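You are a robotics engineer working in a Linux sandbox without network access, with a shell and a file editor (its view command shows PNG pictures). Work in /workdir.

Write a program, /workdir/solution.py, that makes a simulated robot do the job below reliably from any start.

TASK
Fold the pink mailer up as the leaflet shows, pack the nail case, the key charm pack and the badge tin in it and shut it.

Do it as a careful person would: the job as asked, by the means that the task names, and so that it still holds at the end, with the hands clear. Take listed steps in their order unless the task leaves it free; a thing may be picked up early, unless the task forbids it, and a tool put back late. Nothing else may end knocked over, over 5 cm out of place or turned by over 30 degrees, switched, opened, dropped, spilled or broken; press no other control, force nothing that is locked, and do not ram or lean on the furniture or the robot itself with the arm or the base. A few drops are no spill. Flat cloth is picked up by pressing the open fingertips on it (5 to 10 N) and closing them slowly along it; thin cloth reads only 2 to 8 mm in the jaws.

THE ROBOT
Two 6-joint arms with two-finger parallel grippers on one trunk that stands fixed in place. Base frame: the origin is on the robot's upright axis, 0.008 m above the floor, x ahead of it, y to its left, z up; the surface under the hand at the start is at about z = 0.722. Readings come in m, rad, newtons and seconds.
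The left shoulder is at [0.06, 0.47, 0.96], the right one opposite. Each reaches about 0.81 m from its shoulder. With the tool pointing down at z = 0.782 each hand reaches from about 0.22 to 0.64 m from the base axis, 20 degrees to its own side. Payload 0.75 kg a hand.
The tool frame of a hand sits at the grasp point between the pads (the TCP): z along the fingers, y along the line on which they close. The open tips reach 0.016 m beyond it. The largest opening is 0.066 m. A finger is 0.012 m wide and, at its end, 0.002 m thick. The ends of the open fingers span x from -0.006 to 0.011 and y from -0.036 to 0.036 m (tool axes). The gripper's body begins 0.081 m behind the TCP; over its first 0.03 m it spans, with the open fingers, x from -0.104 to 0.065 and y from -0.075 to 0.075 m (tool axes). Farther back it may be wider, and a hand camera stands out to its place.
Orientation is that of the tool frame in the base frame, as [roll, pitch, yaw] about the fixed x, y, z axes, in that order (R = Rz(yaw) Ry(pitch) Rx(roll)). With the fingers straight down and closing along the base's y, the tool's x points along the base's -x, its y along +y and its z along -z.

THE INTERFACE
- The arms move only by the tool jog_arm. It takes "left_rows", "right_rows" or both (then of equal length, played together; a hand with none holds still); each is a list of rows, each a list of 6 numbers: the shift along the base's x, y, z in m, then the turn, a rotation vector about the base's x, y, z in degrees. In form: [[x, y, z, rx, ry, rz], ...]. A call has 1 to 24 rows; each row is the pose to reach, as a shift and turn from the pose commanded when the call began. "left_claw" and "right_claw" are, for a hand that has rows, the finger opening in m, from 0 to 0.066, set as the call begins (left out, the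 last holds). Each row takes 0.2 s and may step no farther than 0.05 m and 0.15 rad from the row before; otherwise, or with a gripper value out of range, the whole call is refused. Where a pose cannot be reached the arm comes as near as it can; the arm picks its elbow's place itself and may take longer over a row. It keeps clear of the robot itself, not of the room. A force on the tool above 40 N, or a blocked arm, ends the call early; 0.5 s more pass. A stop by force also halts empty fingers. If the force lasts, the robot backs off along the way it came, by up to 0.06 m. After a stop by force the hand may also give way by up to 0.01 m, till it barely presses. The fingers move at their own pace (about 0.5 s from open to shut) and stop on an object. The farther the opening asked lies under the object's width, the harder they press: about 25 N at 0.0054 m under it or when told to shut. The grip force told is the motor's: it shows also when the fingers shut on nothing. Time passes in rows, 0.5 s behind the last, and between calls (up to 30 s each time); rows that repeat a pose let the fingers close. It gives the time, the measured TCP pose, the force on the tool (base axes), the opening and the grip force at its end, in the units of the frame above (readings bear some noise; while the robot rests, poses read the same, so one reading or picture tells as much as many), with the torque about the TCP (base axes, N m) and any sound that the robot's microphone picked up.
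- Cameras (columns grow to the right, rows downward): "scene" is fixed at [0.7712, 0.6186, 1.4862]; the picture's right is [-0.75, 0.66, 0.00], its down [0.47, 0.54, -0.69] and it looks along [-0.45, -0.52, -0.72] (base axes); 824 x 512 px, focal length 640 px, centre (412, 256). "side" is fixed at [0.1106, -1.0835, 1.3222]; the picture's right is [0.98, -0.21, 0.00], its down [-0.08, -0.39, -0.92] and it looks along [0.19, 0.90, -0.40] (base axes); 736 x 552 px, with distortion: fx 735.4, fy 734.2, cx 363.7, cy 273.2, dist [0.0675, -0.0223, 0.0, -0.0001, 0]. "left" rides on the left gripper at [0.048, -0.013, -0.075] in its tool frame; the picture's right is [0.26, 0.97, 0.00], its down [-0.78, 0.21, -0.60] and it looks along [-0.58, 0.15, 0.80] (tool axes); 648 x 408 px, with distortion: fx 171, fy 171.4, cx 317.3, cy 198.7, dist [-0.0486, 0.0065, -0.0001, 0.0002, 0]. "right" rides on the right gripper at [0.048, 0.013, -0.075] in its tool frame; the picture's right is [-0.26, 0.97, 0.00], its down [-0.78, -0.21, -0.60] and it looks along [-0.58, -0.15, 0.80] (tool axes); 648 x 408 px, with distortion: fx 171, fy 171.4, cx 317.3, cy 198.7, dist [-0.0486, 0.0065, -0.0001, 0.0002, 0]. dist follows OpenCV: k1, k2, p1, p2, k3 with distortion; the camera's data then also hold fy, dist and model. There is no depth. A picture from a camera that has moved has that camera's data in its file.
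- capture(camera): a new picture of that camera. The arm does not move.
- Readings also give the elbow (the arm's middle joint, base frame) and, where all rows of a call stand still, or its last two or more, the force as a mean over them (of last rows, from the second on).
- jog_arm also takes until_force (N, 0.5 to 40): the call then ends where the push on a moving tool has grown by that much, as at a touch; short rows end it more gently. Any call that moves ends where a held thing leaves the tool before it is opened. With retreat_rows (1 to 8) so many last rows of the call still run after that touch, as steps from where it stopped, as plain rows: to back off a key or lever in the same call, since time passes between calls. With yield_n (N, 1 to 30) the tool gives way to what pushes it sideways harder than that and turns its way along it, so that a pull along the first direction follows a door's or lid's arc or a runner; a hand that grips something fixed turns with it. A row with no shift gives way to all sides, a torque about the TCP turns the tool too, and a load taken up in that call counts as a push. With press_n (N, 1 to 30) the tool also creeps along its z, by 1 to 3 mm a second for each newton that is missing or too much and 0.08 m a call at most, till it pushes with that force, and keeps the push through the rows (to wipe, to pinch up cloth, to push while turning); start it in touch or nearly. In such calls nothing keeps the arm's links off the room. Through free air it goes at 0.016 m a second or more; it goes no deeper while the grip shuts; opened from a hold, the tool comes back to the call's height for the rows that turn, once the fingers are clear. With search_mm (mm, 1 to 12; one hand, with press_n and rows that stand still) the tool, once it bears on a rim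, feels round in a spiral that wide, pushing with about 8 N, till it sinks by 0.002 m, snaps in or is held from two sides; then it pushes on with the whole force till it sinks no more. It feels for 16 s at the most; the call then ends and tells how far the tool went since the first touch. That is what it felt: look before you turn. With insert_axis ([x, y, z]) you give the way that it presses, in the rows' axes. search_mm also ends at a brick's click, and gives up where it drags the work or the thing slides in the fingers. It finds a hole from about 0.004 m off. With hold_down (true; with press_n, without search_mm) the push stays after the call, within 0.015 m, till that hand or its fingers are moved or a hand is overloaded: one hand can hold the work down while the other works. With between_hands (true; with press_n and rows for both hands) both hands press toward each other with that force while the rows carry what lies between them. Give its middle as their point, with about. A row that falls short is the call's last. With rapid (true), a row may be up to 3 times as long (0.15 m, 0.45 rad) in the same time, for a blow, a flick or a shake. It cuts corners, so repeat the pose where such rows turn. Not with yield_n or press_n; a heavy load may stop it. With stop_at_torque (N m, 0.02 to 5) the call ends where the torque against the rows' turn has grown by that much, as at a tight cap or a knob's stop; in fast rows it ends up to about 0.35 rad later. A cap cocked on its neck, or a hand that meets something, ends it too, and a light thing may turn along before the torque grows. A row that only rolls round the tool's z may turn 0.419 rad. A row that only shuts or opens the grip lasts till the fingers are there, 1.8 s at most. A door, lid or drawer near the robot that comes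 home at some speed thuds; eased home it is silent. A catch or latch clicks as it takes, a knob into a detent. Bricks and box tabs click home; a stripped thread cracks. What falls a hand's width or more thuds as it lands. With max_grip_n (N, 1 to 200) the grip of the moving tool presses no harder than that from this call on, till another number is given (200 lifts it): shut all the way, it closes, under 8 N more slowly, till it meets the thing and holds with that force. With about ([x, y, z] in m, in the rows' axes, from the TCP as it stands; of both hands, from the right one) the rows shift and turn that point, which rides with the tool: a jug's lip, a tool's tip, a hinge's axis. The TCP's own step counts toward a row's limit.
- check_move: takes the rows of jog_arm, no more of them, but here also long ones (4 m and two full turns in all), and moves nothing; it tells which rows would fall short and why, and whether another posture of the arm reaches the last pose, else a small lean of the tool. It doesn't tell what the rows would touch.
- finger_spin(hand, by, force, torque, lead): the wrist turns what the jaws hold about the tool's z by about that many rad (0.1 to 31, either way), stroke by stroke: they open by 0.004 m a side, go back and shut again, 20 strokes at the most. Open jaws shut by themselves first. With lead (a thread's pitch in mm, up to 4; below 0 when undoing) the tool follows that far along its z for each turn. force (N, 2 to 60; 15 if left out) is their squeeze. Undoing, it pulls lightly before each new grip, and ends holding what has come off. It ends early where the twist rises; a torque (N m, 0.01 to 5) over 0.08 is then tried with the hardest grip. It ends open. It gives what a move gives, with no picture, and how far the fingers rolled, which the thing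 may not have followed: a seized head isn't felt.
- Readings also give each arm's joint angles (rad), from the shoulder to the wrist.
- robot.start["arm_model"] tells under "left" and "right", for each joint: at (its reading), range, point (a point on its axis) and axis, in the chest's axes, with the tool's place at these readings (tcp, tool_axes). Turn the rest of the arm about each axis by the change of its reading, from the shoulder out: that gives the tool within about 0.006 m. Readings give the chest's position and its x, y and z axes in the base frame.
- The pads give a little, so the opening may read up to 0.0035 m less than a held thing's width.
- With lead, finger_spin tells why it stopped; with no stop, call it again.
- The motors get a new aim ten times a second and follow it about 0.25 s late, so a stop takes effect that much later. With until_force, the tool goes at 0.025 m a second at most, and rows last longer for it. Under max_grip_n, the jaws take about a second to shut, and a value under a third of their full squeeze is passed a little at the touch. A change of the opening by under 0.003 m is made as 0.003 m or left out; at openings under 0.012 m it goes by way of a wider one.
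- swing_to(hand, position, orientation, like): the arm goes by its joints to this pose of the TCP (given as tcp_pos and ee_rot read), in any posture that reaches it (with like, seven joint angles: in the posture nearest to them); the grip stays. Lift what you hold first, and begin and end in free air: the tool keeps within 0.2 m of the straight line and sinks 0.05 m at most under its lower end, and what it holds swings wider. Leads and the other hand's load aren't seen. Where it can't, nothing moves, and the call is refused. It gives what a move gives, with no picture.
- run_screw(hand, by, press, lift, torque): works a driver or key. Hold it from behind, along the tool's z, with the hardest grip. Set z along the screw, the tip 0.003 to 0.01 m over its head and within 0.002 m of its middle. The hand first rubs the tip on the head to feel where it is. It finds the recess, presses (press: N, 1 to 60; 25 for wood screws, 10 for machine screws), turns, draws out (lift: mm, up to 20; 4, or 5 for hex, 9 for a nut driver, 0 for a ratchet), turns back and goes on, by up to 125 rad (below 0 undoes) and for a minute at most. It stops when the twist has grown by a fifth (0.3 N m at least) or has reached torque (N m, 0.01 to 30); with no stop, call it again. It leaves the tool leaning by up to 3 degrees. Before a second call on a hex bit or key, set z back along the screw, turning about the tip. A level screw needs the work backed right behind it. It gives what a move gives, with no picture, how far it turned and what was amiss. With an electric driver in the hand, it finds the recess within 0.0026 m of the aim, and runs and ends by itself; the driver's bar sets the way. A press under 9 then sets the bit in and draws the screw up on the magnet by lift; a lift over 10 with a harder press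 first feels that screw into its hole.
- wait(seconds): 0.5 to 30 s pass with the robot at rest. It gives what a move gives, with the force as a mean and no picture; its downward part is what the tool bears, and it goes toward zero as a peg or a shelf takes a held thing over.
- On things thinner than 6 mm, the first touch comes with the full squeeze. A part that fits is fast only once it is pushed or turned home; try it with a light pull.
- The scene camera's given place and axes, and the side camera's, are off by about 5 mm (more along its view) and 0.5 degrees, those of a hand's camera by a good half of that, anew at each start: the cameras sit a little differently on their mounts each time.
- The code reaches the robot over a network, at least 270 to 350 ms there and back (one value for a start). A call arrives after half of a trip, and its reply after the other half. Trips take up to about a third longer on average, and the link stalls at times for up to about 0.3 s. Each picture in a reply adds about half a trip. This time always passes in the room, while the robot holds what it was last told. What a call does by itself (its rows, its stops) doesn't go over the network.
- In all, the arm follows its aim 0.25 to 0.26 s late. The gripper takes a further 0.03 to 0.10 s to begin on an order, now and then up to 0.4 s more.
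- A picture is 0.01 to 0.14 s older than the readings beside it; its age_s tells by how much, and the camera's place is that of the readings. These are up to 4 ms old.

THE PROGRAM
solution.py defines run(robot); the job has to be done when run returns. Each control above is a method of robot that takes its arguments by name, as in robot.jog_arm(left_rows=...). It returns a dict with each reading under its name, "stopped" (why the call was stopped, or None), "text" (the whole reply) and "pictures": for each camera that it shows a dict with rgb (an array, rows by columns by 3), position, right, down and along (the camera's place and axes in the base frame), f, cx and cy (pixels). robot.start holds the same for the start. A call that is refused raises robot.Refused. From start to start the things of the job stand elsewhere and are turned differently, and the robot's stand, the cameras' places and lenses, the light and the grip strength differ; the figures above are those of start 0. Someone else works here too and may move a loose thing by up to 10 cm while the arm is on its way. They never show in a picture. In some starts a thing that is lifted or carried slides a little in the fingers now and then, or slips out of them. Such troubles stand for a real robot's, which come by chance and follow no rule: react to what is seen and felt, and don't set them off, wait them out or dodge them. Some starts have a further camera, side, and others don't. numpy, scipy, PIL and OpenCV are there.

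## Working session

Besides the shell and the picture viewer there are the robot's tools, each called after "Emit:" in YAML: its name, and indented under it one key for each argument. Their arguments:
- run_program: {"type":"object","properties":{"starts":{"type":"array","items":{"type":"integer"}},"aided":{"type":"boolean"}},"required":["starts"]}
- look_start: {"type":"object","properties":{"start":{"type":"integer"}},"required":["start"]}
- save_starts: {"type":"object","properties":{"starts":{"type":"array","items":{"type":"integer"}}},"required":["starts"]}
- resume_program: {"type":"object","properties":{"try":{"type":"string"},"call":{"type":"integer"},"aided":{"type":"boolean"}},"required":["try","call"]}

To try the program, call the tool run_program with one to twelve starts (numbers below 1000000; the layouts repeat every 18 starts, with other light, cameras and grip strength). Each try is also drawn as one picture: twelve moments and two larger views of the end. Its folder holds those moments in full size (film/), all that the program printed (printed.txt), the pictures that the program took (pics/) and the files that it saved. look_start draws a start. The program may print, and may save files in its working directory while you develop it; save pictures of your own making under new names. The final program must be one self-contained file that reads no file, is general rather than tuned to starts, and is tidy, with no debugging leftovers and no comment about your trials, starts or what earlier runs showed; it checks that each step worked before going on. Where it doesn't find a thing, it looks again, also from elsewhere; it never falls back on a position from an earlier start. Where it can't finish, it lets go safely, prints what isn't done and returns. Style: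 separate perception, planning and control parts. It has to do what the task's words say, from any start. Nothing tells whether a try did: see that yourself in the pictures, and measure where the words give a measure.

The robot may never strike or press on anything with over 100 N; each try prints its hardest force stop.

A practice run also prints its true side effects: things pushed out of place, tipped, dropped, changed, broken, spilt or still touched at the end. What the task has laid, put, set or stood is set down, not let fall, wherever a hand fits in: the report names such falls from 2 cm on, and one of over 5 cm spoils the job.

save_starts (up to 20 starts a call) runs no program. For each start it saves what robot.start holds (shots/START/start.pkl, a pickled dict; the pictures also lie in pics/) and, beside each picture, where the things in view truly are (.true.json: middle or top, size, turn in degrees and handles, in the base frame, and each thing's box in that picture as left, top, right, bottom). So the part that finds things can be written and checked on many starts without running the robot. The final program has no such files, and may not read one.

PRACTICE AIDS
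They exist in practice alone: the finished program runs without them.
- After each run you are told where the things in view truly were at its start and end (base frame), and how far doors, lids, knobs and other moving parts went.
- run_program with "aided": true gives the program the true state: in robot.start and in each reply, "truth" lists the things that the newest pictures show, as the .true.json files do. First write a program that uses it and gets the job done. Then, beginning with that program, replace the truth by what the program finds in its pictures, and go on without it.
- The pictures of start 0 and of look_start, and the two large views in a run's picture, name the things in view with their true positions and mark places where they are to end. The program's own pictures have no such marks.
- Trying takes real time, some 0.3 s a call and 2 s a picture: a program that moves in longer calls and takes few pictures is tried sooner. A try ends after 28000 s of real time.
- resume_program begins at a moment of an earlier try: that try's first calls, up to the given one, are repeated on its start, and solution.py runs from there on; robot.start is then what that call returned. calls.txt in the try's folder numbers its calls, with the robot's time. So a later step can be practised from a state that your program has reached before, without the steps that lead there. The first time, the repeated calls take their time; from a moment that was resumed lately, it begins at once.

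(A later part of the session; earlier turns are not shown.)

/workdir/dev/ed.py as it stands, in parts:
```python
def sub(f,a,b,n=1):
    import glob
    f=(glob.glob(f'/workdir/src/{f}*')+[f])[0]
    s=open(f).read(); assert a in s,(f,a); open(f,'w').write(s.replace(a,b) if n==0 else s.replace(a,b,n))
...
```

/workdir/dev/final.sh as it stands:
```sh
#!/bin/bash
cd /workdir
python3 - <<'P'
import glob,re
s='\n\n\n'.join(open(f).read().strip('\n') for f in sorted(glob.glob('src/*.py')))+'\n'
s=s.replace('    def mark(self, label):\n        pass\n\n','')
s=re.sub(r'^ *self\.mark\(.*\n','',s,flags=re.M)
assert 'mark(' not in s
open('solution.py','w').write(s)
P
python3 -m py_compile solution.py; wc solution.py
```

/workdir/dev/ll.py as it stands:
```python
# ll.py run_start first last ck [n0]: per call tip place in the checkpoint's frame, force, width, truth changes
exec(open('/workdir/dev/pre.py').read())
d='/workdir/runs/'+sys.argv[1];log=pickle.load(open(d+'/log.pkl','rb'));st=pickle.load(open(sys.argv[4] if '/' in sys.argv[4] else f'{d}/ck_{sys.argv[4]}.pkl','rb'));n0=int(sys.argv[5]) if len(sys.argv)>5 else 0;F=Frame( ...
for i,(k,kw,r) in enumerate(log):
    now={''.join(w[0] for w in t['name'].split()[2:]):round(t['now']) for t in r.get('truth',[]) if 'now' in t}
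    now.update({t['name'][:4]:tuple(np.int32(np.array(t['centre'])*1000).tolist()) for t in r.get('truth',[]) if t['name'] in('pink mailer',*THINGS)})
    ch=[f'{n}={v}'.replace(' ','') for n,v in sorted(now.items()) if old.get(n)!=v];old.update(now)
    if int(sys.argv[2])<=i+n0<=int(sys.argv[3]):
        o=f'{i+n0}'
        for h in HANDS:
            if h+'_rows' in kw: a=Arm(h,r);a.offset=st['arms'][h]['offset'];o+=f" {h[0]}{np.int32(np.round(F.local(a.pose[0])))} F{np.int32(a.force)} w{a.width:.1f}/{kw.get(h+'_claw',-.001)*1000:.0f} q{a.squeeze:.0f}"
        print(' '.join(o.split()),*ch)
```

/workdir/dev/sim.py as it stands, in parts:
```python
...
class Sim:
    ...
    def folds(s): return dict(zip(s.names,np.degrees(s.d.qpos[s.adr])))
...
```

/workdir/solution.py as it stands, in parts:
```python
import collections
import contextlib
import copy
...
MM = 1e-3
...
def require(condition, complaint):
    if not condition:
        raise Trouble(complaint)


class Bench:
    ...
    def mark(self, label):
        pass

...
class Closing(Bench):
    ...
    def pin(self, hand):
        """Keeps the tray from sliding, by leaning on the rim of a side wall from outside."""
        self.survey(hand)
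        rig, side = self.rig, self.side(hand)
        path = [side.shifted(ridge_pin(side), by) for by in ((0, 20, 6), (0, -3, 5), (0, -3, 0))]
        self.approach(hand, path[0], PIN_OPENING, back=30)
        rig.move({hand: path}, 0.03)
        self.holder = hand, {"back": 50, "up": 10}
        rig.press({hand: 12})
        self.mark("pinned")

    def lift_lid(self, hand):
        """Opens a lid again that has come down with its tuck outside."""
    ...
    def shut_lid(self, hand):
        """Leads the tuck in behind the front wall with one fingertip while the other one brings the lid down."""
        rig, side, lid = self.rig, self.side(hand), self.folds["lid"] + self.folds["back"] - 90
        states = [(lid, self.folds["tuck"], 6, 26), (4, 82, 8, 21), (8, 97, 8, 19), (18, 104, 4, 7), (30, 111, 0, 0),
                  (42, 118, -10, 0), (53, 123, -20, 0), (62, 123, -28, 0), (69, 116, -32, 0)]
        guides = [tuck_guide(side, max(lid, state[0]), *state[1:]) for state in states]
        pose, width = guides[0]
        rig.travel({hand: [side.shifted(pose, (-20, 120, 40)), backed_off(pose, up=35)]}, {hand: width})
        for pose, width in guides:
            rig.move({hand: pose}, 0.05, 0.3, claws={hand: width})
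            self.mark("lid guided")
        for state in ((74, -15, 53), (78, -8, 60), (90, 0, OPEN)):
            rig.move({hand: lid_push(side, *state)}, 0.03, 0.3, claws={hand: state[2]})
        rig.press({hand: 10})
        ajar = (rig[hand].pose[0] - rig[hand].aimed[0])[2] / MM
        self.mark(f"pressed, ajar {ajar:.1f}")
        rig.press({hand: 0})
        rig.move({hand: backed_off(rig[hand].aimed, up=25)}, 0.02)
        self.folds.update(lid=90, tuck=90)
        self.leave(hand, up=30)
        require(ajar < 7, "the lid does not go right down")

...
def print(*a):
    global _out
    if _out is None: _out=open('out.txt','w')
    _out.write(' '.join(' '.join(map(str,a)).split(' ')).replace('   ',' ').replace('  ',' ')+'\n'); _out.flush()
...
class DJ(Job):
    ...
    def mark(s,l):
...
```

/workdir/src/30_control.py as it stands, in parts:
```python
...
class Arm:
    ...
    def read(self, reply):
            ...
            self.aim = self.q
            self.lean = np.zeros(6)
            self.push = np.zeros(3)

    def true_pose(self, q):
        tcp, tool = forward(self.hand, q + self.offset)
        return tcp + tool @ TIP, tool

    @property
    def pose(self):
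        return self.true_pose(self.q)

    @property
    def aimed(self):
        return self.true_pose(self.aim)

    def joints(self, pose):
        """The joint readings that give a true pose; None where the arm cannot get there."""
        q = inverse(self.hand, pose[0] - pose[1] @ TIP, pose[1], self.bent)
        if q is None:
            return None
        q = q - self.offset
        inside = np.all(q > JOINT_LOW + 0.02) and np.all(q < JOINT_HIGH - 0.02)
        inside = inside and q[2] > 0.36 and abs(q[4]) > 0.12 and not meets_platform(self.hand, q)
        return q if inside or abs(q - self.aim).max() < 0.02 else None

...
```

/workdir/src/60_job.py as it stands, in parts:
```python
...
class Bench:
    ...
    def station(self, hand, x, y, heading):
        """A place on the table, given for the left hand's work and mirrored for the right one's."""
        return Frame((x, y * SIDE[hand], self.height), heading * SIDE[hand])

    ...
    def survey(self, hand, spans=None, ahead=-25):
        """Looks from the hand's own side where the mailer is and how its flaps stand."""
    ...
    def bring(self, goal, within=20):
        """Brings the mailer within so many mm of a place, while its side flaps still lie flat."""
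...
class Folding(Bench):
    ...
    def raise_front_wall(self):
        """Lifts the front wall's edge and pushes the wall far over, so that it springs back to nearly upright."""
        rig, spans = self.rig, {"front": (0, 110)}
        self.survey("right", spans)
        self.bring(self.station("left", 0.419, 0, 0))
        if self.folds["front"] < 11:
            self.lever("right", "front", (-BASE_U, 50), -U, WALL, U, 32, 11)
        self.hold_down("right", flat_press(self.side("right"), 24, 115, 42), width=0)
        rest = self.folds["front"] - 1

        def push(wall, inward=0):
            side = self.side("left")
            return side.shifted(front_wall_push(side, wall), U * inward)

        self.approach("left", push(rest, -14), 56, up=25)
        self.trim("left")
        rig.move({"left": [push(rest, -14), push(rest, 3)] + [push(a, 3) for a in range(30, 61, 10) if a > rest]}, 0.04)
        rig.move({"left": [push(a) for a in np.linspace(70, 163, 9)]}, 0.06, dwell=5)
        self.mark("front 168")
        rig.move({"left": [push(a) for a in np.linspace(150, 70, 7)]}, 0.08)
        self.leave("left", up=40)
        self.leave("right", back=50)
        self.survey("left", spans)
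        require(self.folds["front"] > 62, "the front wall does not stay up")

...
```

Emit:
run_program:
  starts: [100,101,106,113,112,60]
  aided: true

```text
start 100: the program ran to its end; ended at 1244 s after 610 calls; force stops 1, the hardest at 40 N; side effects: none; picture: runs/049_start100/film.png
truly, at the start (base frame, m): pink mailer middle [0.393, -0.059, 0.732], turned -24.0 degrees; nail case middle [0.477, -0.506, 0.739], turned 122.0 degrees; pink mailer inside top [0.394, -0.055, 0.734], turned -24.0 degrees; key charm pack middle [0.422, -0.281, 0.74], turned 130.0 degrees; badge tin middle [0.318, 0.264, 0.74], turned 129.0 degrees; pink mailer left back ear middle [0.318, 0.072, 0.732], turned to 0.0 degrees (shut 90.0, open 0.0); pink mailer left lid wing middle [0.364, 0.151, 0.732], turned to 0.0 degrees (shut 90.0, open 0.0); pink mailer back wall middle [0.429, 0.024, 0.732], turned to -0.0 degrees (shut 90.0, open 0.0); pink mailer left outer wall middle [0.274, -0.006, 0.732], turned to -0.0 degrees (shut 90.0, open 0.0); pink mailer left wall top middle [0.242, 0.008, 0.732], turned to -0.0 degrees (shut 90.0, open 0.0); pink mailer lid middle [0.465, 0.106, 0.732], turned to -0.0 degrees (shut 90.0, open 0.0); pink mailer left inner wall middle [0.211, 0.022, 0.732], turned to -0.0 degrees (shut 90.0, open 0.0); pink mailer left front ear middle [0.246, -0.091, 0.732], turned to -0.0 degrees (shut 90.0, open 0.0); pink mailer tuck flap middle [0.499, 0.184, 0.732], turned to -0.0 degrees (shut 90.0, open 0.0); pink mailer front wall middle [0.356, -0.141, 0.732], turned to 0.0 degrees (shut 90.0, open 0.0); pink mailer right back ear middle [0.54, -0.026, 0.732], turned to 0.0 degrees (shut 90.0, open 0.0)
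truly, at the end (base frame, m): pink mailer middle [0.379, 0.055, 0.732], turned -91.0 degrees; nail case middle [0.38, 0.0, 0.742], turned 178.0 degrees; pink mailer inside top [0.383, 0.055, 0.734], turned -91.0 degrees; key charm pack middle [0.383, 0.108, 0.743], turned -90.0 degrees; badge tin middle [0.382, 0.049, 0.743], turned 130.0 degrees; pink mailer right wall top middle [0.378, -0.04, 0.795], turned to 85.8 degrees (shut 90.0, open 0.0); pink mailer left wall top middle [0.38, 0.151, 0.796], turned to 81.5 degrees (shut 90.0, open 0.0); pink mailer right lid wing middle [0.379, -0.032, 0.77], turned to 89.1 degrees (shut 90.0, open 0.0); pink mailer right outer wall middle [0.378, -0.043, 0.764], turned to 89.6 degrees (shut 90.0, open 0.0); pink mailer right front ear middle [0.345, -0.039, 0.763], turned to 89.5 degrees (shut 90.0, open 0.0); pink mailer left lid wing middle [0.381, 0.143, 0.77], turned to 89.1 degrees (shut 90.0, open 0.0); pink mailer left outer wall middle [0.38, 0.154, 0.764], turned to 89.6 degrees (shut 90.0, open 0.0); pink mailer right inner wall middle [0.378, -0.036, 0.765], turned to 93.6 degrees (shut 90.0, open 0.0); pink mailer left front ear middle [0.347, 0.151, 0.763], turned to 89.5 degrees (shut 90.0, open 0.0); pink mailer left inner wall middle [0.38, 0.147, 0.765], turned to 97.7 degrees (shut 90.0, open 0.0); pink mailer right back ear middle [0.41, -0.04, 0.762], turned to 89.5 degrees (shut 90.0, open 0.0)
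truly, parts that move: pink mailer left back ear turns from 90 (shut) to 0 (open) degrees: 0 at the start, -33.3 to 165.9 on the way, 89.5 at the end; pink mailer left lid wing turns from 90 (shut) to 0 (open) degrees: 0 at the start, 0 to 162.4 on the way, 89.1 at the end; pink mailer back wall turns from 90 (shut) to 0 (open) degrees: -0 at the start, -0 to 107.7 on the way, 91.1 at the end; pink mailer left outer wall turns from 90 (shut) to 0 (open) degrees: -0 at the start, -0 to 90.4 on the way, 89.6 at the end; pink mailer left wall top turns from 90 (shut) to 0 (open) degrees: -0 at the start, -3.6 to 99.4 on the way, 81.5 at the end; pink mailer lid turns from 90 (shut) to 0 (open) degrees: -0 at the start, -0.7 to 91.1 on the way, 91.1 at the end; pink mailer left inner wall turns from 90 (shut) to 0 (open) degrees: -0 at the start, -0 to 108.1 on the way, 97.7 at the end; pink mailer left front ear turns from 90 (shut) to 0 (open) degrees: -0 at the start, -11.4 to 170.9 on the way, 89.5 at the end

start 101: the program ran to its end; ended at 571 s after 270 calls; force stops 4, the hardest at 40 N; side effects: none; picture: runs/049_start101/film.png
truly, at the start (base frame, m): pink mailer middle [0.329, -0.038, 0.738], turned -92.0 degrees; nail case middle [0.423, -0.422, 0.745], turned -85.0 degrees; pink mailer inside top [0.333, -0.038, 0.739], turned -92.0 degrees; key charm pack middle [0.515, -0.44, 0.745], turned -65.0 degrees; badge tin middle [0.293, 0.294, 0.745], turned 176.0 degrees; pink mailer left outer wall middle [0.334, 0.092, 0.738], turned to -0.0 degrees (shut 90.0, open 0.0); pink mailer left back ear middle [0.423, 0.08, 0.738], turned to 0.0 degrees (shut 90.0, open 0.0); pink mailer left wall top middle [0.335, 0.127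, 0.738], turned to 0.0 degrees (shut 90.0, open 0.0); pink mailer back wall middle [0.42, -0.041, 0.738], turned to -0.0 degrees (shut 90.0, open 0.0); pink mailer left front ear middle [0.245, 0.087, 0.738], turned to -0.0 degrees (shut 90.0, open 0.0); pink mailer left inner wall middle [0.336, 0.161, 0.738], turned to 0.0 degrees (shut 90.0, open 0.0); pink mailer front wall middle [0.239, -0.034, 0.738], turned to 0.0 degrees (shut 90.0, open 0.0); pink mailer left lid wing middle [0.513, 0.066, 0.738], turned to 0.0 degrees (shut 90.0, open 0.0); pink mailer lid middle [0.509, -0.044, 0.738], turned to -0.0 degrees (shut 90.0, open 0.0); pink mailer right outer wall middle [0.325, -0.167, 0.738], turned to -0.0 degrees (shut 90.0, open 0.0); pink mailer right back ear middle [0.414, -0.162, 0.738], turned to 0.0 degrees (shut 90.0, open 0.0)
truly, at the end (base frame, m): pink mailer middle [0.42, -0.009, 0.738], turned -91.0 degrees; nail case middle [0.423, -0.422, 0.745], turned -85.0 degrees; pink mailer inside top [0.424, -0.009, 0.739], turned -91.0 degrees; key charm pack middle [0.515, -0.44, 0.745], turned -65.0 degrees; badge tin middle [0.317, 0.315, 0.746], turned -138.0 degrees; pink mailer right lid wing middle [0.493, -0.121, 0.858], turned to 0.0 degrees (shut 90.0, open 0.0); pink mailer left lid wing middle [0.498, 0.1, 0.858], turned to 0.1 degrees (shut 90.0, open 0.0); pink mailer tuck flap middle [0.507, -0.011, 0.942], turned to -0.0 degrees (shut 90.0, open 0.0); pink mailer left front ear middle [0.361, 0.114, 0.768], turned to -0.8 degrees (shut 90.0, open 0.0); pink mailer right front ear middle [0.354, -0.128, 0.768], turned to -0.8 degrees (shut 90.0, open 0.0); pink mailer right back ear middle [0.487, -0.131, 0.767], turned to -14.7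 degrees (shut 90.0, open 0.0); pink mailer left inner wall middle [0.425, 0.19, 0.738], turned to 0.3 degrees (shut 90.0, open 0.0); pink mailer right inner wall middle [0.415, -0.208, 0.738], turned to 0.2 degrees (shut 90.0, open 0.0); pink mailer lid middle [0.496, -0.011, 0.857], turned to -0.0 degrees (shut 90.0, open 0.0); pink mailer right wall top middle [0.416, -0.174, 0.738], turned to 0.2 degrees (shut 90.0, open 0.0); pink mailer left back ear middle [0.489, 0.11, 0.767], turned to -6.6 degrees (shut 90.0, open 0.0)
truly, parts that move: pink mailer left outer wall turns from 90 (shut) to 0 (open) degrees: -0 at the start, -0 to 1.4 on the way, 0.5 at the end; pink mailer left back ear turns from 90 (shut) to 0 (open) degrees: 0 at the start, -33.7 to 44.3 on the way, -6.6 at the end; pink mailer left wall top turns from 90 (shut) to 0 (open) degrees: 0 at the start, 0 to 0.5 on the way, 0.5 at the end; pink mailer back wall turns from 90 (shut) to 0 (open) degrees: -0 at the start, -0 to 86.7 on the way, 82.2 at the end; pink mailer left front ear turns from 90 (shut) to 0 (open) degrees: -0 at the start, -11.1 to 1.4 on the way, -0.8 at the end; pink mailer left inner wall turns from 90 (shut) to 0 (open) degrees: 0 at the start, 0 to 0.3 on the way, 0.3 at the end; pink mailer front wall turns from 90 (shut) to 0 (open) degrees: 0 at the start, 0 to 141.7 on the way, 83.5 at the end; pink mailer left lid wing turns from 90 (shut) to 0 (open) degrees: 0 at the start, 0 to 0.1 on the way, 0.1 at the end

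start 106: the program ran to its end; ended at 1183 s after 582 calls; force stops 0; side effects: none; picture: runs/049_start106/film.png
truly, at the start (base frame, m): pink mailer middle [0.391, -0.03, 0.723], turned -27.0 degrees; nail case middle [0.416, -0.273, 0.73], turned -177.0 degrees; pink mailer inside top [0.393, -0.026, 0.724], turned -27.0 degrees; key charm pack middle [0.337, -0.367, 0.73], turned 0.0 degrees; badge tin middle [0.333, 0.456, 0.73], turned 32.0 degrees; pink mailer front wall middle [0.351, -0.11, 0.723], turned to 0.0 degrees (shut 90.0, open 0.0); pink mailer right front ear middle [0.459, -0.164, 0.723], turned to -0.0 degrees (shut 90.0, open 0.0); pink mailer left back ear middle [0.323, 0.105, 0.723], turned to 0.0 degrees (shut 90.0, open 0.0); pink mailer left lid wing middle [0.374, 0.181, 0.723], turned to 0.0 degrees (shut 90.0, open 0.0); pink mailer left outer wall middle [0.275, 0.029, 0.723], turned to -0.0 degrees (shut 90.0, open 0.0); pink mailer right outer wall middle [0.507, -0.088, 0.723], turned to -0.0 degrees (shut 90.0, open 0.0); pink mailer left wall top middle [0.244, 0.045, 0.723], turned to 0.0 degrees (shut 90.0, open 0.0); pink mailer back wall middle [0.432, 0.051, 0.723], turned to -0.0 degrees (shut 90.0, open 0.0); pink mailer left inner wall middle [0.214, 0.06, 0.723], turned to 0.0 degrees (shut 90.0, open 0.0); pink mailer left front ear middle [0.243, -0.055, 0.723], turned to -0.0 degrees (shut 90.0, open 0.0); pink mailer lid middle [0.472, 0.131, 0.723], turned to -0.0 degrees (shut 90.0, open 0.0)
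truly, at the end (base frame, m): pink mailer middle [0.387, 0.063, 0.723], turned -91.0 degrees; nail case middle [0.387, 0.009, 0.733], turned -180.0 degrees; pink mailer inside top [0.391, 0.063, 0.724], turned -91.0 degrees; key charm pack middle [0.387, 0.117, 0.733], turned 90.0 degrees; badge tin middle [0.389, 0.059, 0.733], turned -44.0 degrees; pink mailer right wall top middle [0.386, -0.032, 0.786], turned to 80.9 degrees (shut 90.0, open 0.0); pink mailer left wall top middle [0.388, 0.158, 0.786], turned to 80.4 degrees (shut 90.0, open 0.0); pink mailer right lid wing middle [0.386, -0.025, 0.76], turned to 89.1 degrees (shut 90.0, open 0.0); pink mailer right outer wall middle [0.386, -0.036, 0.755], turned to 89.6 degrees (shut 90.0, open 0.0); pink mailer right front ear middle [0.353, -0.032, 0.753], turned to 89.5 degrees (shut 90.0, open 0.0); pink mailer right inner wall middle [0.386, -0.029, 0.756], turned to 98.4 degrees (shut 90.0, open 0.0); pink mailer left lid wing middle [0.388, 0.15, 0.76], turned to 89.1 degrees (shut 90.0, open 0.0); pink mailer left outer wall middle [0.388, 0.161, 0.755], turned to 89.6 degrees (shut 90.0, open 0.0); pink mailer left front ear middle [0.354, 0.158, 0.753], turned to 89.5 degrees (shut 90.0, open 0.0); pink mailer left inner wall middle [0.388, 0.154, 0.756], turned to 98.8 degrees (shut 90.0, open 0.0); pink mailer right back ear middle [0.418, -0.033, 0.752], turned to 89.5 degrees (shut 90.0, open 0.0)
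truly, parts that move: pink mailer front wall turns from 90 (shut) to 0 (open) degrees: 0 at the start, 0 to 142.6 on the way, 89.2 at the end; pink mailer right front ear turns from 90 (shut) to 0 (open) degrees: -0 at the start, -11.6 to 171.2 on the way, 89.5 at the end; pink mailer left back ear turns from 90 (shut) to 0 (open) degrees: 0 at the start, -35 to 165.7 on the way, 89.5 at the end; pink mailer left lid wing turns from 90 (shut) to 0 (open) degrees: 0 at the start, 0 to 164 on the way, 89.1 at the end; pink mailer left outer wall turns from 90 (shut) to 0 (open) degrees: -0 at the start, -0.1 to 90.4 on the way, 89.6 at the end; pink mailer right outer wall turns from 90 (shut) to 0 (open) degrees: -0 at the start, -5.8 to 90.4 on the way, 89.6 at the end; pink mailer left wall top turns from 90 (shut) to 0 (open) degrees: 0 at the start, -3.6 to 99.4 on the way, 80.4 at the end; pink mailer back wall turns from 90 (shut) to 0 (open) degrees: -0 at the start, -0 to 91.2 on the way, 91.1 at the end

start 113: the program ran to its end; ended at 1187 s after 561 calls; force stops 0; side effects: none; picture: runs/049_start113/film.png
truly, at the start (base frame, m): pink mailer middle [0.304, -0.131, 0.729], turned -89.0 degrees; nail case middle [0.506, -0.362, 0.736], turned -59.0 degrees; pink mailer inside top [0.308, -0.13, 0.731], turned -89.0 degrees; key charm pack middle [0.491, -0.496, 0.737], turned -3.0 degrees; badge tin middle [0.348, 0.3, 0.737], turned 143.0 degrees; pink mailer right inner wall middle [0.309, -0.33, 0.729], turned to 0.0 degrees (shut 90.0, open 0.0); pink mailer left outer wall middle [0.301, -0.001, 0.729], turned to -0.0 degrees (shut 90.0, open 0.0); pink mailer left wall top middle [0.3, 0.034, 0.729], turned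 to 0.0 degrees (shut 90.0, open 0.0); pink mailer right wall top middle [0.308, -0.295, 0.729], turned to 0.0 degrees (shut 90.0, open 0.0); pink mailer left inner wall middle [0.299, 0.069, 0.729], turned to 0.0 degrees (shut 90.0, open 0.0); pink mailer left front ear middle [0.212, -0.012, 0.729], turned to -0.0 degrees (shut 90.0, open 0.0); pink mailer left back ear middle [0.39, -0.007, 0.729], turned to 0.0 degrees (shut 90.0, open 0.0); pink mailer right back ear middle [0.396, -0.249, 0.729], turned to 0.0 degrees (shut 90.0, open 0.0); pink mailer right outer wall middle [0.307, -0.26, 0.729], turned to -0.0 degrees (shut 90.0, open 0.0); pink mailer front wall middle [0.214, -0.133, 0.729], turned to 0.0 degrees (shut 90.0, open 0.0); pink mailer back wall middle [0.395, -0.128, 0.729], turned to -0.0 degrees (shut 90.0, open 0.0)
truly, at the end (base frame, m): pink mailer middle [0.388, 0.061, 0.729], turned -90.0 degrees; nail case middle [0.386, 0.004, 0.739], turned -2.0 degrees; pink mailer inside top [0.392, 0.061, 0.731], turned -90.0 degrees; key charm pack middle [0.39, 0.116, 0.74], turned -90.0 degrees; badge tin middle [0.389, 0.059, 0.74], turned 114.0 degrees; pink mailer right wall top middle [0.388, -0.034, 0.793], turned to 81.6 degrees (shut 90.0, open 0.0); pink mailer left wall top middle [0.389, 0.156, 0.793], turned to 86.9 degrees (shut 90.0, open 0.0); pink mailer right lid wing middle [0.388, -0.026, 0.767], turned to 89.1 degrees (shut 90.0, open 0.0); pink mailer left lid wing middle [0.389, 0.148, 0.767], turned to 89.1 degrees (shut 90.0, open 0.0); pink mailer right outer wall middle [0.388, -0.037, 0.761], turned to 89.6 degrees (shut 90.0, open 0.0); pink mailer left outer wall middle [0.389, 0.16, 0.761], turned to 89.6 degrees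 (shut 90.0, open 0.0); pink mailer right front ear middle [0.354, -0.034, 0.76], turned to 89.5 degrees (shut 90.0, open 0.0); pink mailer left front ear middle [0.356, 0.156, 0.76], turned to 89.5 degrees (shut 90.0, open 0.0); pink mailer right inner wall middle [0.388, -0.03, 0.762], turned to 97.6 degrees (shut 90.0, open 0.0); pink mailer left inner wall middle [0.389, 0.152, 0.762], turned to 92.5 degrees (shut 90.0, open 0.0); pink mailer right back ear middle [0.42, -0.034, 0.759], turned to 89.5 degrees (shut 90.0, open 0.0)
truly, parts that move: pink mailer right inner wall turns from 90 (shut) to 0 (open) degrees: 0 at the start, 0 to 111.3 on the way, 97.6 at the end; pink mailer left outer wall turns from 90 (shut) to 0 (open) degrees: -0 at the start, -0 to 90.4 on the way, 89.6 at the end; pink mailer left wall top turns from 90 (shut) to 0 (open) degrees: 0 at the start, -3.6 to 99.4 on the way, 86.9 at the end; pink mailer right wall top turns from 90 (shut) to 0 (open) degrees: 0 at the start, -3.4 to 93.7 on the way, 81.6 at the end; pink mailer left inner wall turns from 90 (shut) to 0 (open) degrees: 0 at the start, 0 to 108.5 on the way, 92.5 at the end; pink mailer left front ear turns from 90 (shut) to 0 (open) degrees: -0 at the start, -11.3 to 170.4 on the way, 89.5 at the end; pink mailer left back ear turns from 90 (shut) to 0 (open) degrees: 0 at the start, -33.4 to 169.7 on the way, 89.5 at the end; pink mailer right back ear turns from 90 (shut) to 0 (open) degrees: 0 at the start, -27.8 to 166.5 on the way, 89.5 at the end

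start 112: the program ran to its end; ended at 1275 s after 615 calls; force stops 0; side effects: none; picture: runs/049_start112/film.png
truly, at the start (base frame, m): pink mailer middle [0.324, -0.076, 0.723], turned -106.0 degrees; nail case middle [0.558, -0.39, 0.73], turned 48.0 degrees; pink mailer inside top [0.328, -0.077, 0.724], turned -106.0 degrees; key charm pack middle [0.463, -0.508, 0.73], turned 174.0 degrees; badge tin middle [0.437, 0.218, 0.73], turned 78.0 degrees; pink mailer left outer wall middle [0.359, 0.049, 0.723], turned to -0.0 degrees (shut 90.0, open 0.0); pink mailer left wall top middle [0.368, 0.083, 0.723], turned to 0.0 degrees (shut 90.0, open 0.0); pink mailer left back ear middle [0.442, 0.016, 0.723], turned to 0.0 degrees (shut 90.0, open 0.0); pink mailer left front ear middle [0.271, 0.065, 0.723], turned to -0.0 degrees (shut 90.0, open 0.0); pink mailer left inner wall middle [0.378, 0.116, 0.723], turned to 0.0 degrees (shut 90.0, open 0.0); pink mailer back wall middle [0.411, -0.101, 0.723], turned to -0.0 degrees (shut 90.0, open 0.0); pink mailer front wall middle [0.237, -0.052, 0.723], turned to 0.0 degrees (shut 90.0, open 0.0); pink mailer right inner wall middle [0.27, -0.268, 0.723], turned to 0.0 degrees (shut 90.0, open 0.0); pink mailer right wall top middle [0.279, -0.235, 0.723], turned to 0.0 degrees (shut 90.0, open 0.0); pink mailer right back ear middle [0.377, -0.217, 0.723], turned to 0.0 degrees (shut 90.0, open 0.0); pink mailer left lid wing middle [0.527, -0.019, 0.723], turned to 0.0 degrees (shut 90.0, open 0.0)
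truly, at the end (base frame, m): pink mailer middle [0.452, 0.048, 0.723], turned -107.0 degrees; nail case middle [0.43, -0.009, 0.733], turned -14.0 degrees; pink mailer inside top [0.456, 0.047, 0.724], turned -107.0 degrees; key charm pack middle [0.468, 0.105, 0.733], turned 73.0 degrees; badge tin middle [0.45, 0.048, 0.733], turned 46.0 degrees; pink mailer right wall top middle [0.425, -0.043, 0.786], turned to 87.9 degrees (shut 90.0, open 0.0); pink mailer left wall top middle [0.48, 0.139, 0.786], turned to 82.0 degrees (shut 90.0, open 0.0); pink mailer right lid wing middle [0.428, -0.036, 0.76], turned to 89.0 degrees (shut 90.0, open 0.0); pink mailer right outer wall middle [0.424, -0.046, 0.754], turned to 89.6 degrees (shut 90.0, open 0.0); pink mailer left front ear middle [0.448, 0.149, 0.753], turned to 89.5 degrees (shut 90.0, open 0.0); pink mailer right inner wall middle [0.426, -0.039, 0.755], turned to 91.4 degrees (shut 90.0, open 0.0); pink mailer left lid wing middle [0.478, 0.132, 0.76], turned to 89.1 degrees (shut 90.0, open 0.0); pink mailer left outer wall middle [0.481, 0.142, 0.754], turned to 89.6 degrees (shut 90.0, open 0.0); pink mailer right back ear middle [0.456, -0.052, 0.752], turned to 89.5 degrees (shut 90.0, open 0.0); pink mailer left inner wall middle [0.479, 0.136, 0.756], turned to 97.3 degrees (shut 90.0, open 0.0); pink mailer right front ear middle [0.393, -0.034, 0.753], turned to 89.5 degrees (shut 90.0, open 0.0)
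truly, parts that move: pink mailer left outer wall turns from 90 (shut) to 0 (open) degrees: -0 at the start, -0.1 to 90.4 on the way, 89.6 at the end; pink mailer left wall top turns from 90 (shut) to 0 (open) degrees: 0 at the start, -3.6 to 99.4 on the way, 82 at the end; pink mailer left back ear turns from 90 (shut) to 0 (open) degrees: 0 at the start, -33.8 to 165.7 on the way, 89.5 at the end; pink mailer left front ear turns from 90 (shut) to 0 (open) degrees: -0 at the start, -11.7 to 170.2 on the way, 89.5 at the end; pink mailer left inner wall turns from 90 (shut) to 0 (open) degrees: 0 at the start, 0 to 108.6 on the way, 97.3 at the end; pink mailer back wall turns from 90 (shut) to 0 (open) degrees: -0 at the start, -0 to 91.2 on the way, 91.1 at the end; pink mailer front wall turns from 90 (shut) to 0 (open) degrees: 0 at the start, 0 to 142.7 on the way, 89.2 at the end; pink mailer right inner wall turns from 90 (shut) to 0 (open) degrees: 0 at the start, 0 to 110.2 on the way, 91.4 at the end

start 60: the program ran to its end; ended at 1388 s after 660 calls; force stops 0; side effects: none; picture: runs/049_start60/film.png
truly, at the start (base frame, m): pink mailer middle [0.386, -0.04, 0.733], turned -80.0 degrees; nail case middle [0.322, -0.423, 0.74], turned -12.0 degrees; pink mailer inside top [0.39, -0.04, 0.734], turned -80.0 degrees; key charm pack middle [0.634, -0.251, 0.74], turned 133.0 degrees; badge tin middle [0.422, 0.395, 0.74], turned -134.0 degrees; pink mailer right inner wall middle [0.422, -0.236, 0.733], turned to 0.0 degrees (shut 90.0, open 0.0); pink mailer right wall top middle [0.415, -0.203, 0.733], turned to 0.0 degrees (shut 90.0, open 0.0); pink mailer left outer wall middle [0.363, 0.088, 0.733], turned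 to -0.0 degrees (shut 90.0, open 0.0); pink mailer right outer wall middle [0.409, -0.168, 0.733], turned to -0.0 degrees (shut 90.0, open 0.0); pink mailer right front ear middle [0.32, -0.175, 0.733], turned to -0.0 degrees (shut 90.0, open 0.0); pink mailer left wall top middle [0.357, 0.122, 0.733], turned to 0.0 degrees (shut 90.0, open 0.0); pink mailer left front ear middle [0.277, 0.063, 0.733], turned to -0.0 degrees (shut 90.0, open 0.0); pink mailer left inner wall middle [0.351, 0.156, 0.733], turned to 0.0 degrees (shut 90.0, open 0.0); pink mailer left back ear middle [0.452, 0.095, 0.733], turned to 0.0 degrees (shut 90.0, open 0.0); pink mailer front wall middle [0.297, -0.056, 0.733], turned to 0.0 degrees (shut 90.0, open 0.0); pink mailer back wall middle [0.475, -0.024, 0.733], turned to -0.0 degrees (shut 90.0, open 0.0)
truly, at the end (base frame, m): pink mailer middle [0.395, 0.065, 0.733], turned -90.0 degrees; nail case middle [0.389, 0.012, 0.743], turned 178.0 degrees; pink mailer inside top [0.399, 0.065, 0.734], turned -90.0 degrees; key charm pack middle [0.394, 0.121, 0.743], turned 90.0 degrees; badge tin middle [0.398, 0.063, 0.743], turned 180.0 degrees; pink mailer right wall top middle [0.395, -0.03, 0.796], turned to 81.9 degrees (shut 90.0, open 0.0); pink mailer left wall top middle [0.395, 0.161, 0.796], turned to 86.5 degrees (shut 90.0, open 0.0); pink mailer right lid wing middle [0.396, -0.022, 0.77], turned to 89.1 degrees (shut 90.0, open 0.0); pink mailer right outer wall middle [0.395, -0.033, 0.764], turned to 89.6 degrees (shut 90.0, open 0.0); pink mailer right front ear middle [0.362, -0.03, 0.763], turned to 89.5 degrees (shut 90.0, open 0.0); pink mailer left lid wing middle [0.396, 0.153, 0.77], turned to 89.1 degrees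 (shut 90.0, open 0.0); pink mailer right inner wall middle [0.395, -0.026, 0.766], turned to 97.3 degrees (shut 90.0, open 0.0); pink mailer left outer wall middle [0.395, 0.164, 0.764], turned to 89.6 degrees (shut 90.0, open 0.0); pink mailer left front ear middle [0.362, 0.161, 0.763], turned to 89.5 degrees (shut 90.0, open 0.0); pink mailer left inner wall middle [0.395, 0.157, 0.765], turned to 92.8 degrees (shut 90.0, open 0.0); pink mailer right back ear middle [0.427, -0.03, 0.762], turned to 89.5 degrees (shut 90.0, open 0.0)
truly, parts that move: pink mailer right inner wall turns from 90 (shut) to 0 (open) degrees: 0 at the start, 0 to 110.3 on the way, 97.3 at the end; pink mailer right wall top turns from 90 (shut) to 0 (open) degrees: 0 at the start, -3.3 to 97.9 on the way, 81.9 at the end; pink mailer left outer wall turns from 90 (shut) to 0 (open) degrees: -0 at the start, -0.4 to 90.4 on the way, 89.6 at the end; pink mailer right outer wall turns from 90 (shut) to 0 (open) degrees: -0 at the start, -2.6 to 90.4 on the way, 89.6 at the end; pink mailer right front ear turns from 90 (shut) to 0 (open) degrees: -0 at the start, -10.2 to 170.6 on the way, 89.5 at the end; pink mailer left wall top turns from 90 (shut) to 0 (open) degrees: 0 at the start, -3.4 to 99.3 on the way, 86.5 at the end; pink mailer left front ear turns from 90 (shut) to 0 (open) degrees: -0 at the start, -10 to 169.9 on the way, 89.5 at the end; pink mailer left inner wall turns from 90 (shut) to 0 (open) degrees: 0 at the start, 0 to 107.2 on the way, 92.8 at the end
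```

```bash
cd /workdir; dev/s | cut -c1-170; awk '/STEP 5/{f=1} f' runs/049_start101/out.txt | grep -v NOTE | cut -c1-150 | head -14
```

```text
== runs/049_start100: STEP 18 shut the lid t1244 (379,55,-1) llw=89 l=91 rlw=89 tf=88 call 610
Could not raise the front wall: stopped in row 2 (right hand): the force on the tool passed its limit at 40 N (the readings are from after the stop).
LETGO 213 raise_front_wall lever press move (413,1,-1) 
ITEMS nail [ 1 -56 11] -2; key [ 4 53 12] 1; badg [ 4 -6 12] 40;
== runs/049_start101: STEP 5 raise the back wall t360 (421,3,2) call 162
Could not raise the front wall: stopped in row 14 (left hand): the force on the tool passed its limit at 40 N (the readings are from after the stop).
LETGO 184 raise_front_wall move (424,0,2) fw=141 lfe=-10 rfe=-10
Could not raise the front wall: stopped in row 13 (left hand): the force on the tool passed its limit at 40 N (the readings are from after the stop).
LETGO 208 raise_front_wall move (423,-4,1) fw=140 lfe=-7 rfe=-8
Could not raise the front wall: stopped in row 13 (left hand): the force on the tool passed its limit at 40 N (the readings are from after the stop).
LETGO 232 raise_front_wall move (424,-6,1) fw=140 lfe=-6 rfe=-7
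Could not raise the front wall: stopped in row 15 (left hand): the force on the tool passed its limit at 40 N (the readings are from after the stop).
LETGO 256 raise_front_wall move (426,-9,0) fw=142 lfe=-10 rfe=-10
EXC gave up raise the front wall (420,-9,-1) bw=82 fw=84 lbe=-7 rbe=-15
== runs/049_start106: STEP 18 shut the lid t1182 (387,63,-1) llw=89 l=91 rlw=89 tf=88 call 582
ITEMS nail [ 1 -52 12] 0; key [ 1 54 12] 0; badg [ 2 -3 12] -44;
== runs/049_start112: STEP 18 shut the lid t1274 (452,48,-17) llw=89 l=91 rlw=89 tf=88 call 615
Could not shut the lid: the lid does not stay shut.
LETGO 565 shut require (448,49,-14) 
ITEMS nail [ 0 -58 12] 3; key [ 4 56 12] -1; badg [ 0 -1 12] -27;
== runs/049_start113: STEP 18 shut the lid t1186 (388,61,0) llw=89 l=91 rlw=89 tf=88 call 561
ITEMS nail [ -2 -57 11] -2; key [ 1 55 12] 0; badg [ 1 -2 12] 25;
== runs/049_start60: STEP 18 shut the lid t1387 (395,65,0) llw=89 l=91 rlw=89 tf=88 call 660
Could not roll the right side over and lock it: provoked lock.
LETGO 357 roll_side lock_side lock_side bad (404,0,-1) riw=62 row=90 rwt=98
Could not pack the nail case: provoked slip.
LETGO 484 pack fetch (402,7,3) 
ITEMS nail [ -6 -55 12] -3; key [ 0 55 12] 0; badg [ 3 -2 12] 0;
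STEP 5 raise the back wall t360 (421,3,2) bw=84 lbe=-6 rbe=-15 call 162
164 survey r [295.0, 0.98] d[ 2.2 -3.3 1.5] -0.0 (421,3,2) 
166 trim r [125.0, 0.96] d[ 1.5 -3.6 0.9] 0.0 
182 trim l [64.0, 0.98] d[ 1.1 -2.9 1.9] -0.9 
Could not raise the front wall: stopped in row 14 (left hand): the force on the tool passed its limit at 40 N (the readings are from after the stop); 
LETGO 184 raise_front_wall move (424,0,2) fw=141 lfe=-10 rfe=-10
PRY C:62 8:61 16:61 24:61 32:60 
200 survey r [269.0, 0.97] d[ 2. -3.3 1.5] -0.8 (419,0,1) fw=80 lfe=-1 rfe=-1
206 trim l [84.0, 0.99] d[-0.2 -3.7 1.6] -0.3 
Could not raise the front wall: stopped in row 13 (left hand): the force on the tool passed its limit at 40 N (the readings are from after the stop); 
LETGO 208 raise_front_wall move (423,-4,1) fw=140 lfe=-7 rfe=-8
224 survey r [271.0, 0.96] d[ 2.1 -3.3 1.5] 0.1 (421,-3,0) fw=82 lfe=-1 rfe=-1
230 trim l [81.0, 0.98] d[ 0. -3. 1.5] 0.6 
Could not raise the front wall: stopped in row 13 (left hand): the force on the tool passed its limit at 40 N (the readings are from after the stop); 
```

```bash
cd /workdir && grep -h 'front 168' runs/04[46]_*/out.txt | cut -c1-120 | head -8; python3 dev/ll.py 049_start101 150 157 5; python3 dev/ll.py 049_start101 183 185 5;  python3 dev/ll.py 049_start100 209 213 5
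```

```text
233 front 168 t513 (413,-4,-2) fw=144 lfe=-14 rfe=-15 | l w55 q0 F[-15 27 18] e[-4 -8 14] r w0 q19 F[ 7 1 20] e[ 3 -2 0]
185 front 168 t425 (399,1,-4) fw=144 lfe=-14 rfe=-14 | l w56 q0 F[-13 19 16] e[-3 -7 15] r w0 q23 F[ 7 2 19] e[ 3 -3 0]
322 front 168 t661 (408,1,-2) fw=143 lfe=-14 rfe=-14 | l w55 q0 F[-14 22 17] e[-7 -8 14] r w0 q17 F[12 4 17] e[ 4 -4 0]
244 front 168 t531 (418,-2,-2) bw=81 fw=143 lfe=-14 rfe=-14 | l w56 q0 F[-15 26 17] e[-6 -8 14] r w0 q19 F[ 2 0 21] e[ 3
253 front 168 t543 (410,-4,-2) fw=144 lfe=-14 rfe=-14 | l w56 q0 F[-15 23 17] e[-6 -8 14] r w0 q22 F[ 9 2 17] e[ 3 -3 -1
150 l[ 51 120 41] F[ 11 -2 -10] w1.8/-1 q33 lbe=-7 pink=(422,4,738) rfe=1
151 l[ 35 117 34] F[14 -2 -5] w4.8/-1 q33 lbe=-32 rbe=-19
152 lbe=-34 pink=(422,4,739) rbe=-30 riw=1 row=-1
153 l[ 62 120 40] F[-13 4 6] w1.8/-1 q33 bw=87 lbe=2 low=1 pink=(422,4,740) rbe=-15 riw=3 row=-6 rwt=2
154 l[ 64 120 40] F[-13 4 6] w1.8/-1 q33 bw=84 pink=(422,4,741)
155 l[ 64 120 40] F[0 0 0] w29.7/30 q0 lbe=-6 pink=(422,4,738) riw=0 row=0 rwt=0
156 l[ 66 201 98] F[14 -3 -9] w29.7/-1 q0
157 l[ 57 272 355] F[14 0 0] w29.7/-1 q0
183 l[-71 -76 49] F[ -4 1 -10] w56.4/-1 q2 fw=50 pink=(421,3,739)
184 l[ 2 -78 50] F[-19 29 18] w55.5/-1 q0 fw=141 lfe=-10 pink=(424,0,738) rfe=-10
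185 l[ 1 -78 50] F[ 3 -9 1] w55.2/-1 q0 r[ 28 -118 6] F[ 5 2 17] w0.0/-1 q25 rfe=-11
209 r[-91 -48 27] F[2 5 5] w66.0/66 q0 lfe=1
210
211 r[-90 -47 8] F[-4 -7 4] w66.0/-1 q0
212 r[-90 -47 3] F[ -5 -10 4] w66.0/-1 q0
213 r[-90 -46 2] F[2 3 0] w66.0/-1 q0 pink=(413,1,732)
```

```bash
cd /workdir; cat > /tmp/p5.py <<'E'
exec(open('/workdir/dev/ed.py').read())
sub('60','np.linspace(70, 163, 9)','np.linspace(70, 151, 9)')
sub('60','np.linspace(150, 70, 7)','np.linspace(140, 70, 7)')
sub('60','''        self.survey("right", spans)
        self.bring(self.station("left", 0.419''','''        self.survey("right", spans)
        if self.folds["front"] > 72:
            return
        self.bring(self.station("left", 0.419''')
E
python3 /tmp/p5.py; grep -h -E 'pinned|ajar' runs/049_*/out.txt | cut -c1-150; grep -h -o 'flaps \[[^]]*\]' runs/049_*/out.txt | tr -d 'flaps ' | tr '\n' ' '; echo; python3 dev/ll.py 049_start112 535 556 17 | sed -E 's/ (badg|key|nail)=[^ ]*//g' | cut -c1-110 | grep '='
```

```text
580 pinned t1196 (379,56,-1) | r w15 q7 F[ 7 4 12] e[1 0 1]
598 pressed, ajar 1.2 t1222 (379,56,-1) llw=89 l=91 riw=95 rlw=89 rwt=84 tf=88 | l w66 q0 F[ 4 -3 16] e[4 1 1] r w15 q9 F[ 2 2 16] e[1 0 0]
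552 pinned t1135 (387,63,0) | r w14 q6 F[ 8 6 11] e[0 1 0]
570 pressed, ajar -0.0 t1161 (387,63,-1) llw=89 l=91 rlw=89 tf=88 | l w66 q0 F[ 2 -1 14] e[3 1 0] r w15 q7 F[ 3 3 15] e[0 1 0]
536 pinned t1139 (387,61,-1) | r w14 q6 F[ 5 4 11] e[-1 0 0]
553 pressed, ajar -8.7 t1166 (441,53,-14) llw=89 l=81 rlw=89 tf=62 | l w66 q0 F[0 0 4] e[-5 6 -9] r w13 q0 F[2 0 4] e[ -7 -6 -15]
583 pinned t1217 (449,52,-14) l=49 | r w14 q6 F[ 5 5 10] e[ 0 -1 0]
605 pressed, ajar -0.1 t1255 (452,48,-17) llw=89 l=91 rlw=89 tf=88 | l w66 q1 F[10 -8 13] e[2 0 0] r w14 q6 F[ 4 3 12] e[ 0 -2 0]
534 pinned t1141 (389,61,-1) | r w15 q6 F[ 7 4 12] e[1 0 0]
551 pressed, ajar 0.4 t1167 (388,61,0) llw=89 l=91 rlw=89 tf=88 | l w66 q0 F[ 4 -3 10] e[2 1 0] r w15 q6 F[ 7 4 11] e[ 1 0 -1]
633 pinned t1342 (395,65,0) | r w15 q5 F[ 3 4 11] e[ 0 1 -1]
650 pressed, ajar 0.3 t1368 (395,65,0) llw=89 l=91 rlw=89 tf=88 | l w66 q0 F[ 6 -5 10] e[2 1 0] r w16 q6 F[ 4 4 11] e[ 0 1 -1]
[92,89] [92,89] [86] [86] [92,86] [89,89] [86] [86] [92,89] [92,86] [86] [90] [92,86] [92,86] [86] [83] [92,89] [92,89] [89] [86] 
540 l[ 46 99 201] F[ 2 -2 6] w61.9/62 q0 tf=60
541 l[ 33 99 177] F[ 8 -6 6] w66.0/66 q0 l=5 tf=84
542 l[ 26 99 164] F[ 17 -13 3] w66.0/66 q0 l=8 tf=95
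543 l[ 6 99 151] F[ 14 -13 0] w55.0/55 q0 l=17 tf=103
544 l[ -7 99 137] F[ 12 -10 3] w50.8/50 q3 l=26 tf=107
545 l[-16 100 179] F[-1 0 -9] w65.8/66 q0 bw=91 l=13 pink=(381,63,723) tf=59
546 l[-15 99 140] F[-20 14 3] w65.4/66 q0 l=59 llw=88 pink=(444,56,723) rlw=88 tf=52
547 l[-21 100 129] F[ 21 -14 -1] w65.8/66 q0 l=65 tf=54
548 l[-28 100 123] F[ 21 -13 -2] w65.8/66 q0 l=69 llw=89 pink=(439,55,724) rlw=89 tf=51
549 l[-39 101 76] F[ 10 -12 -5] w52.8/53 q0 l=78 pink=(433,55,723) tf=62
550 l[-43 101 75] F[-9 10 3] w59.8/60 q0 l=77 pink=(437,54,723)
551 l[-48 101 67] F[-11 11 3] w65.7/66 q0 l=80 pink=(440,53,723)
552 l[-55 107 54] F[0 0 4] w65.7/-1 q0 l=81 pink=(441,53,723)
554 l[-54 106 56] F[ 0 -1 -6] w65.7/-1 q0 l=80 pink=(442,53,723)
555 l[-50 101 87] F[-1 1 -9] w65.8/-1 q0 l=65 llw=88 pink=(448,49,723) rlw=88
556 l[-29 264 232] F[ 8 -5 -3] w65.8/-1 q0 l=51 tf=59
```

```bash
cd /workdir && cat > /tmp/p6.py <<'E'
exec(open('/workdir/dev/ed.py').read())
sub('30','''    def joints(self, pose):''','''    @property
    def held_up(self):
        """How far the fingertips stand above their aim, in mm."""
        return (self.pose[0] - self.aimed[0])[2] / MM

    def joints(self, pose):''')
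sub('60','ajar = (rig[hand].pose[0] - rig[hand].aimed[0])[2] / MM','ajar = rig[hand].held_up')
sub('60','''        self.mark("pinned")
''','''        self.mark("pinned")
        require(rig[hand].held_up > -7, "the fingertip has missed the side wall's rim")
''')
sub('10','import collections\n','''"""Folds the pink mailer as its leaflet shows, packs the three things in it and shuts it.

The parts, in order: geometry and the mailer's model; perception; planning; control; the job.
"""

import collections
''')
E
python3 /tmp/p6.py; git mv 2>/dev/null; mv src/30_control.py src/55_control.py; dev/final.sh; python3 - <<'E'
import ast,re,collections
s=open('/workdir/solution.py').read();t=ast.parse(s)
names=[n.name for n in ast.walk(t) if isinstance(n,(ast.FunctionDef,ast.ClassDef))]+[x.id for n in t.body if isinstance(n,ast.Assign) for x in ast.walk(n.targets[0]) if isinstance(x,ast.Name)]
print('unused',[n for n in set(names) if len(re.findall(r'\b'+n+r'\b',s))<2])
at=collections.Counter((n.attr,type(n.ctx).__name__) for n in ast.walk(t) if isinstance(n,ast.Attribute))
print('attr never read',[a for a,c in at if c=='Store' and (a,'Load') not in at])
for f in ast.walk(t):
    if isinstance(f,ast.FunctionDef):
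        st={n.id for n in ast.walk(f) if isinstance(n,ast.Name) and isinstance(n.ctx,ast.Store)}|{a.arg for a in f.args.args};ld={n.id for n in ast.walk(f) if isinstance(n,ast.Name) and isinstance(n.ctx,ast.Load)}
        if st-ld-{'_','self'}: print(f.name,st-ld-{'_','self'})
for i,l in enumerate(s.split('\n'),1):
    if len(l)>120: print(i,len(l),l.strip())
E
```

```text
 2090 12220 99352 solution.py
unused ['run', '__getitem__']
attr never read ['force', 'squeeze']
341 121 self.heading + (goal.heading - self.heading) * share) for share in np.arange(1, steps + 1) / steps]
495 122 """Rays through a picture that vote for card (1) or against it (-1), but for those that may show an arm or a thing."""
797 121 """One fingertip on a crease and the other one dip mm lower, at the flap's cut edge; the hand turns with the flap."""
1346 121 require(fit.support > 25 and fit.agreement > 0.6 and self.frame.distance(fit.frame) < 30, "the mailer has moved")
1420 121 paths = {hand: [flat_press(Side(Frame(frame.world(across * SIDE[hand]), 0), hand), 0, 0, 33) for frame in frames]
1614 121 path = [back_ear_grip(side, wall, max(0, self.folds["left back ear"]), radius, 4) for radius in (70, 40, 25)]
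1634 123 rig.move({"left": [back_ear_grip(self.side("left"), a) for a in np.linspace(self.folds["back"], wall, 9)[1:]]},
1832 121 """Comes down over a thing on the table, looking at it again on the way; gives its frame and the hand's slant."""
1876 122 rig.travel({hand: [thing_grip(frame, height + z, slant) for frame, z in ((thing, 28), (place, 28), (place, 12))]},
```

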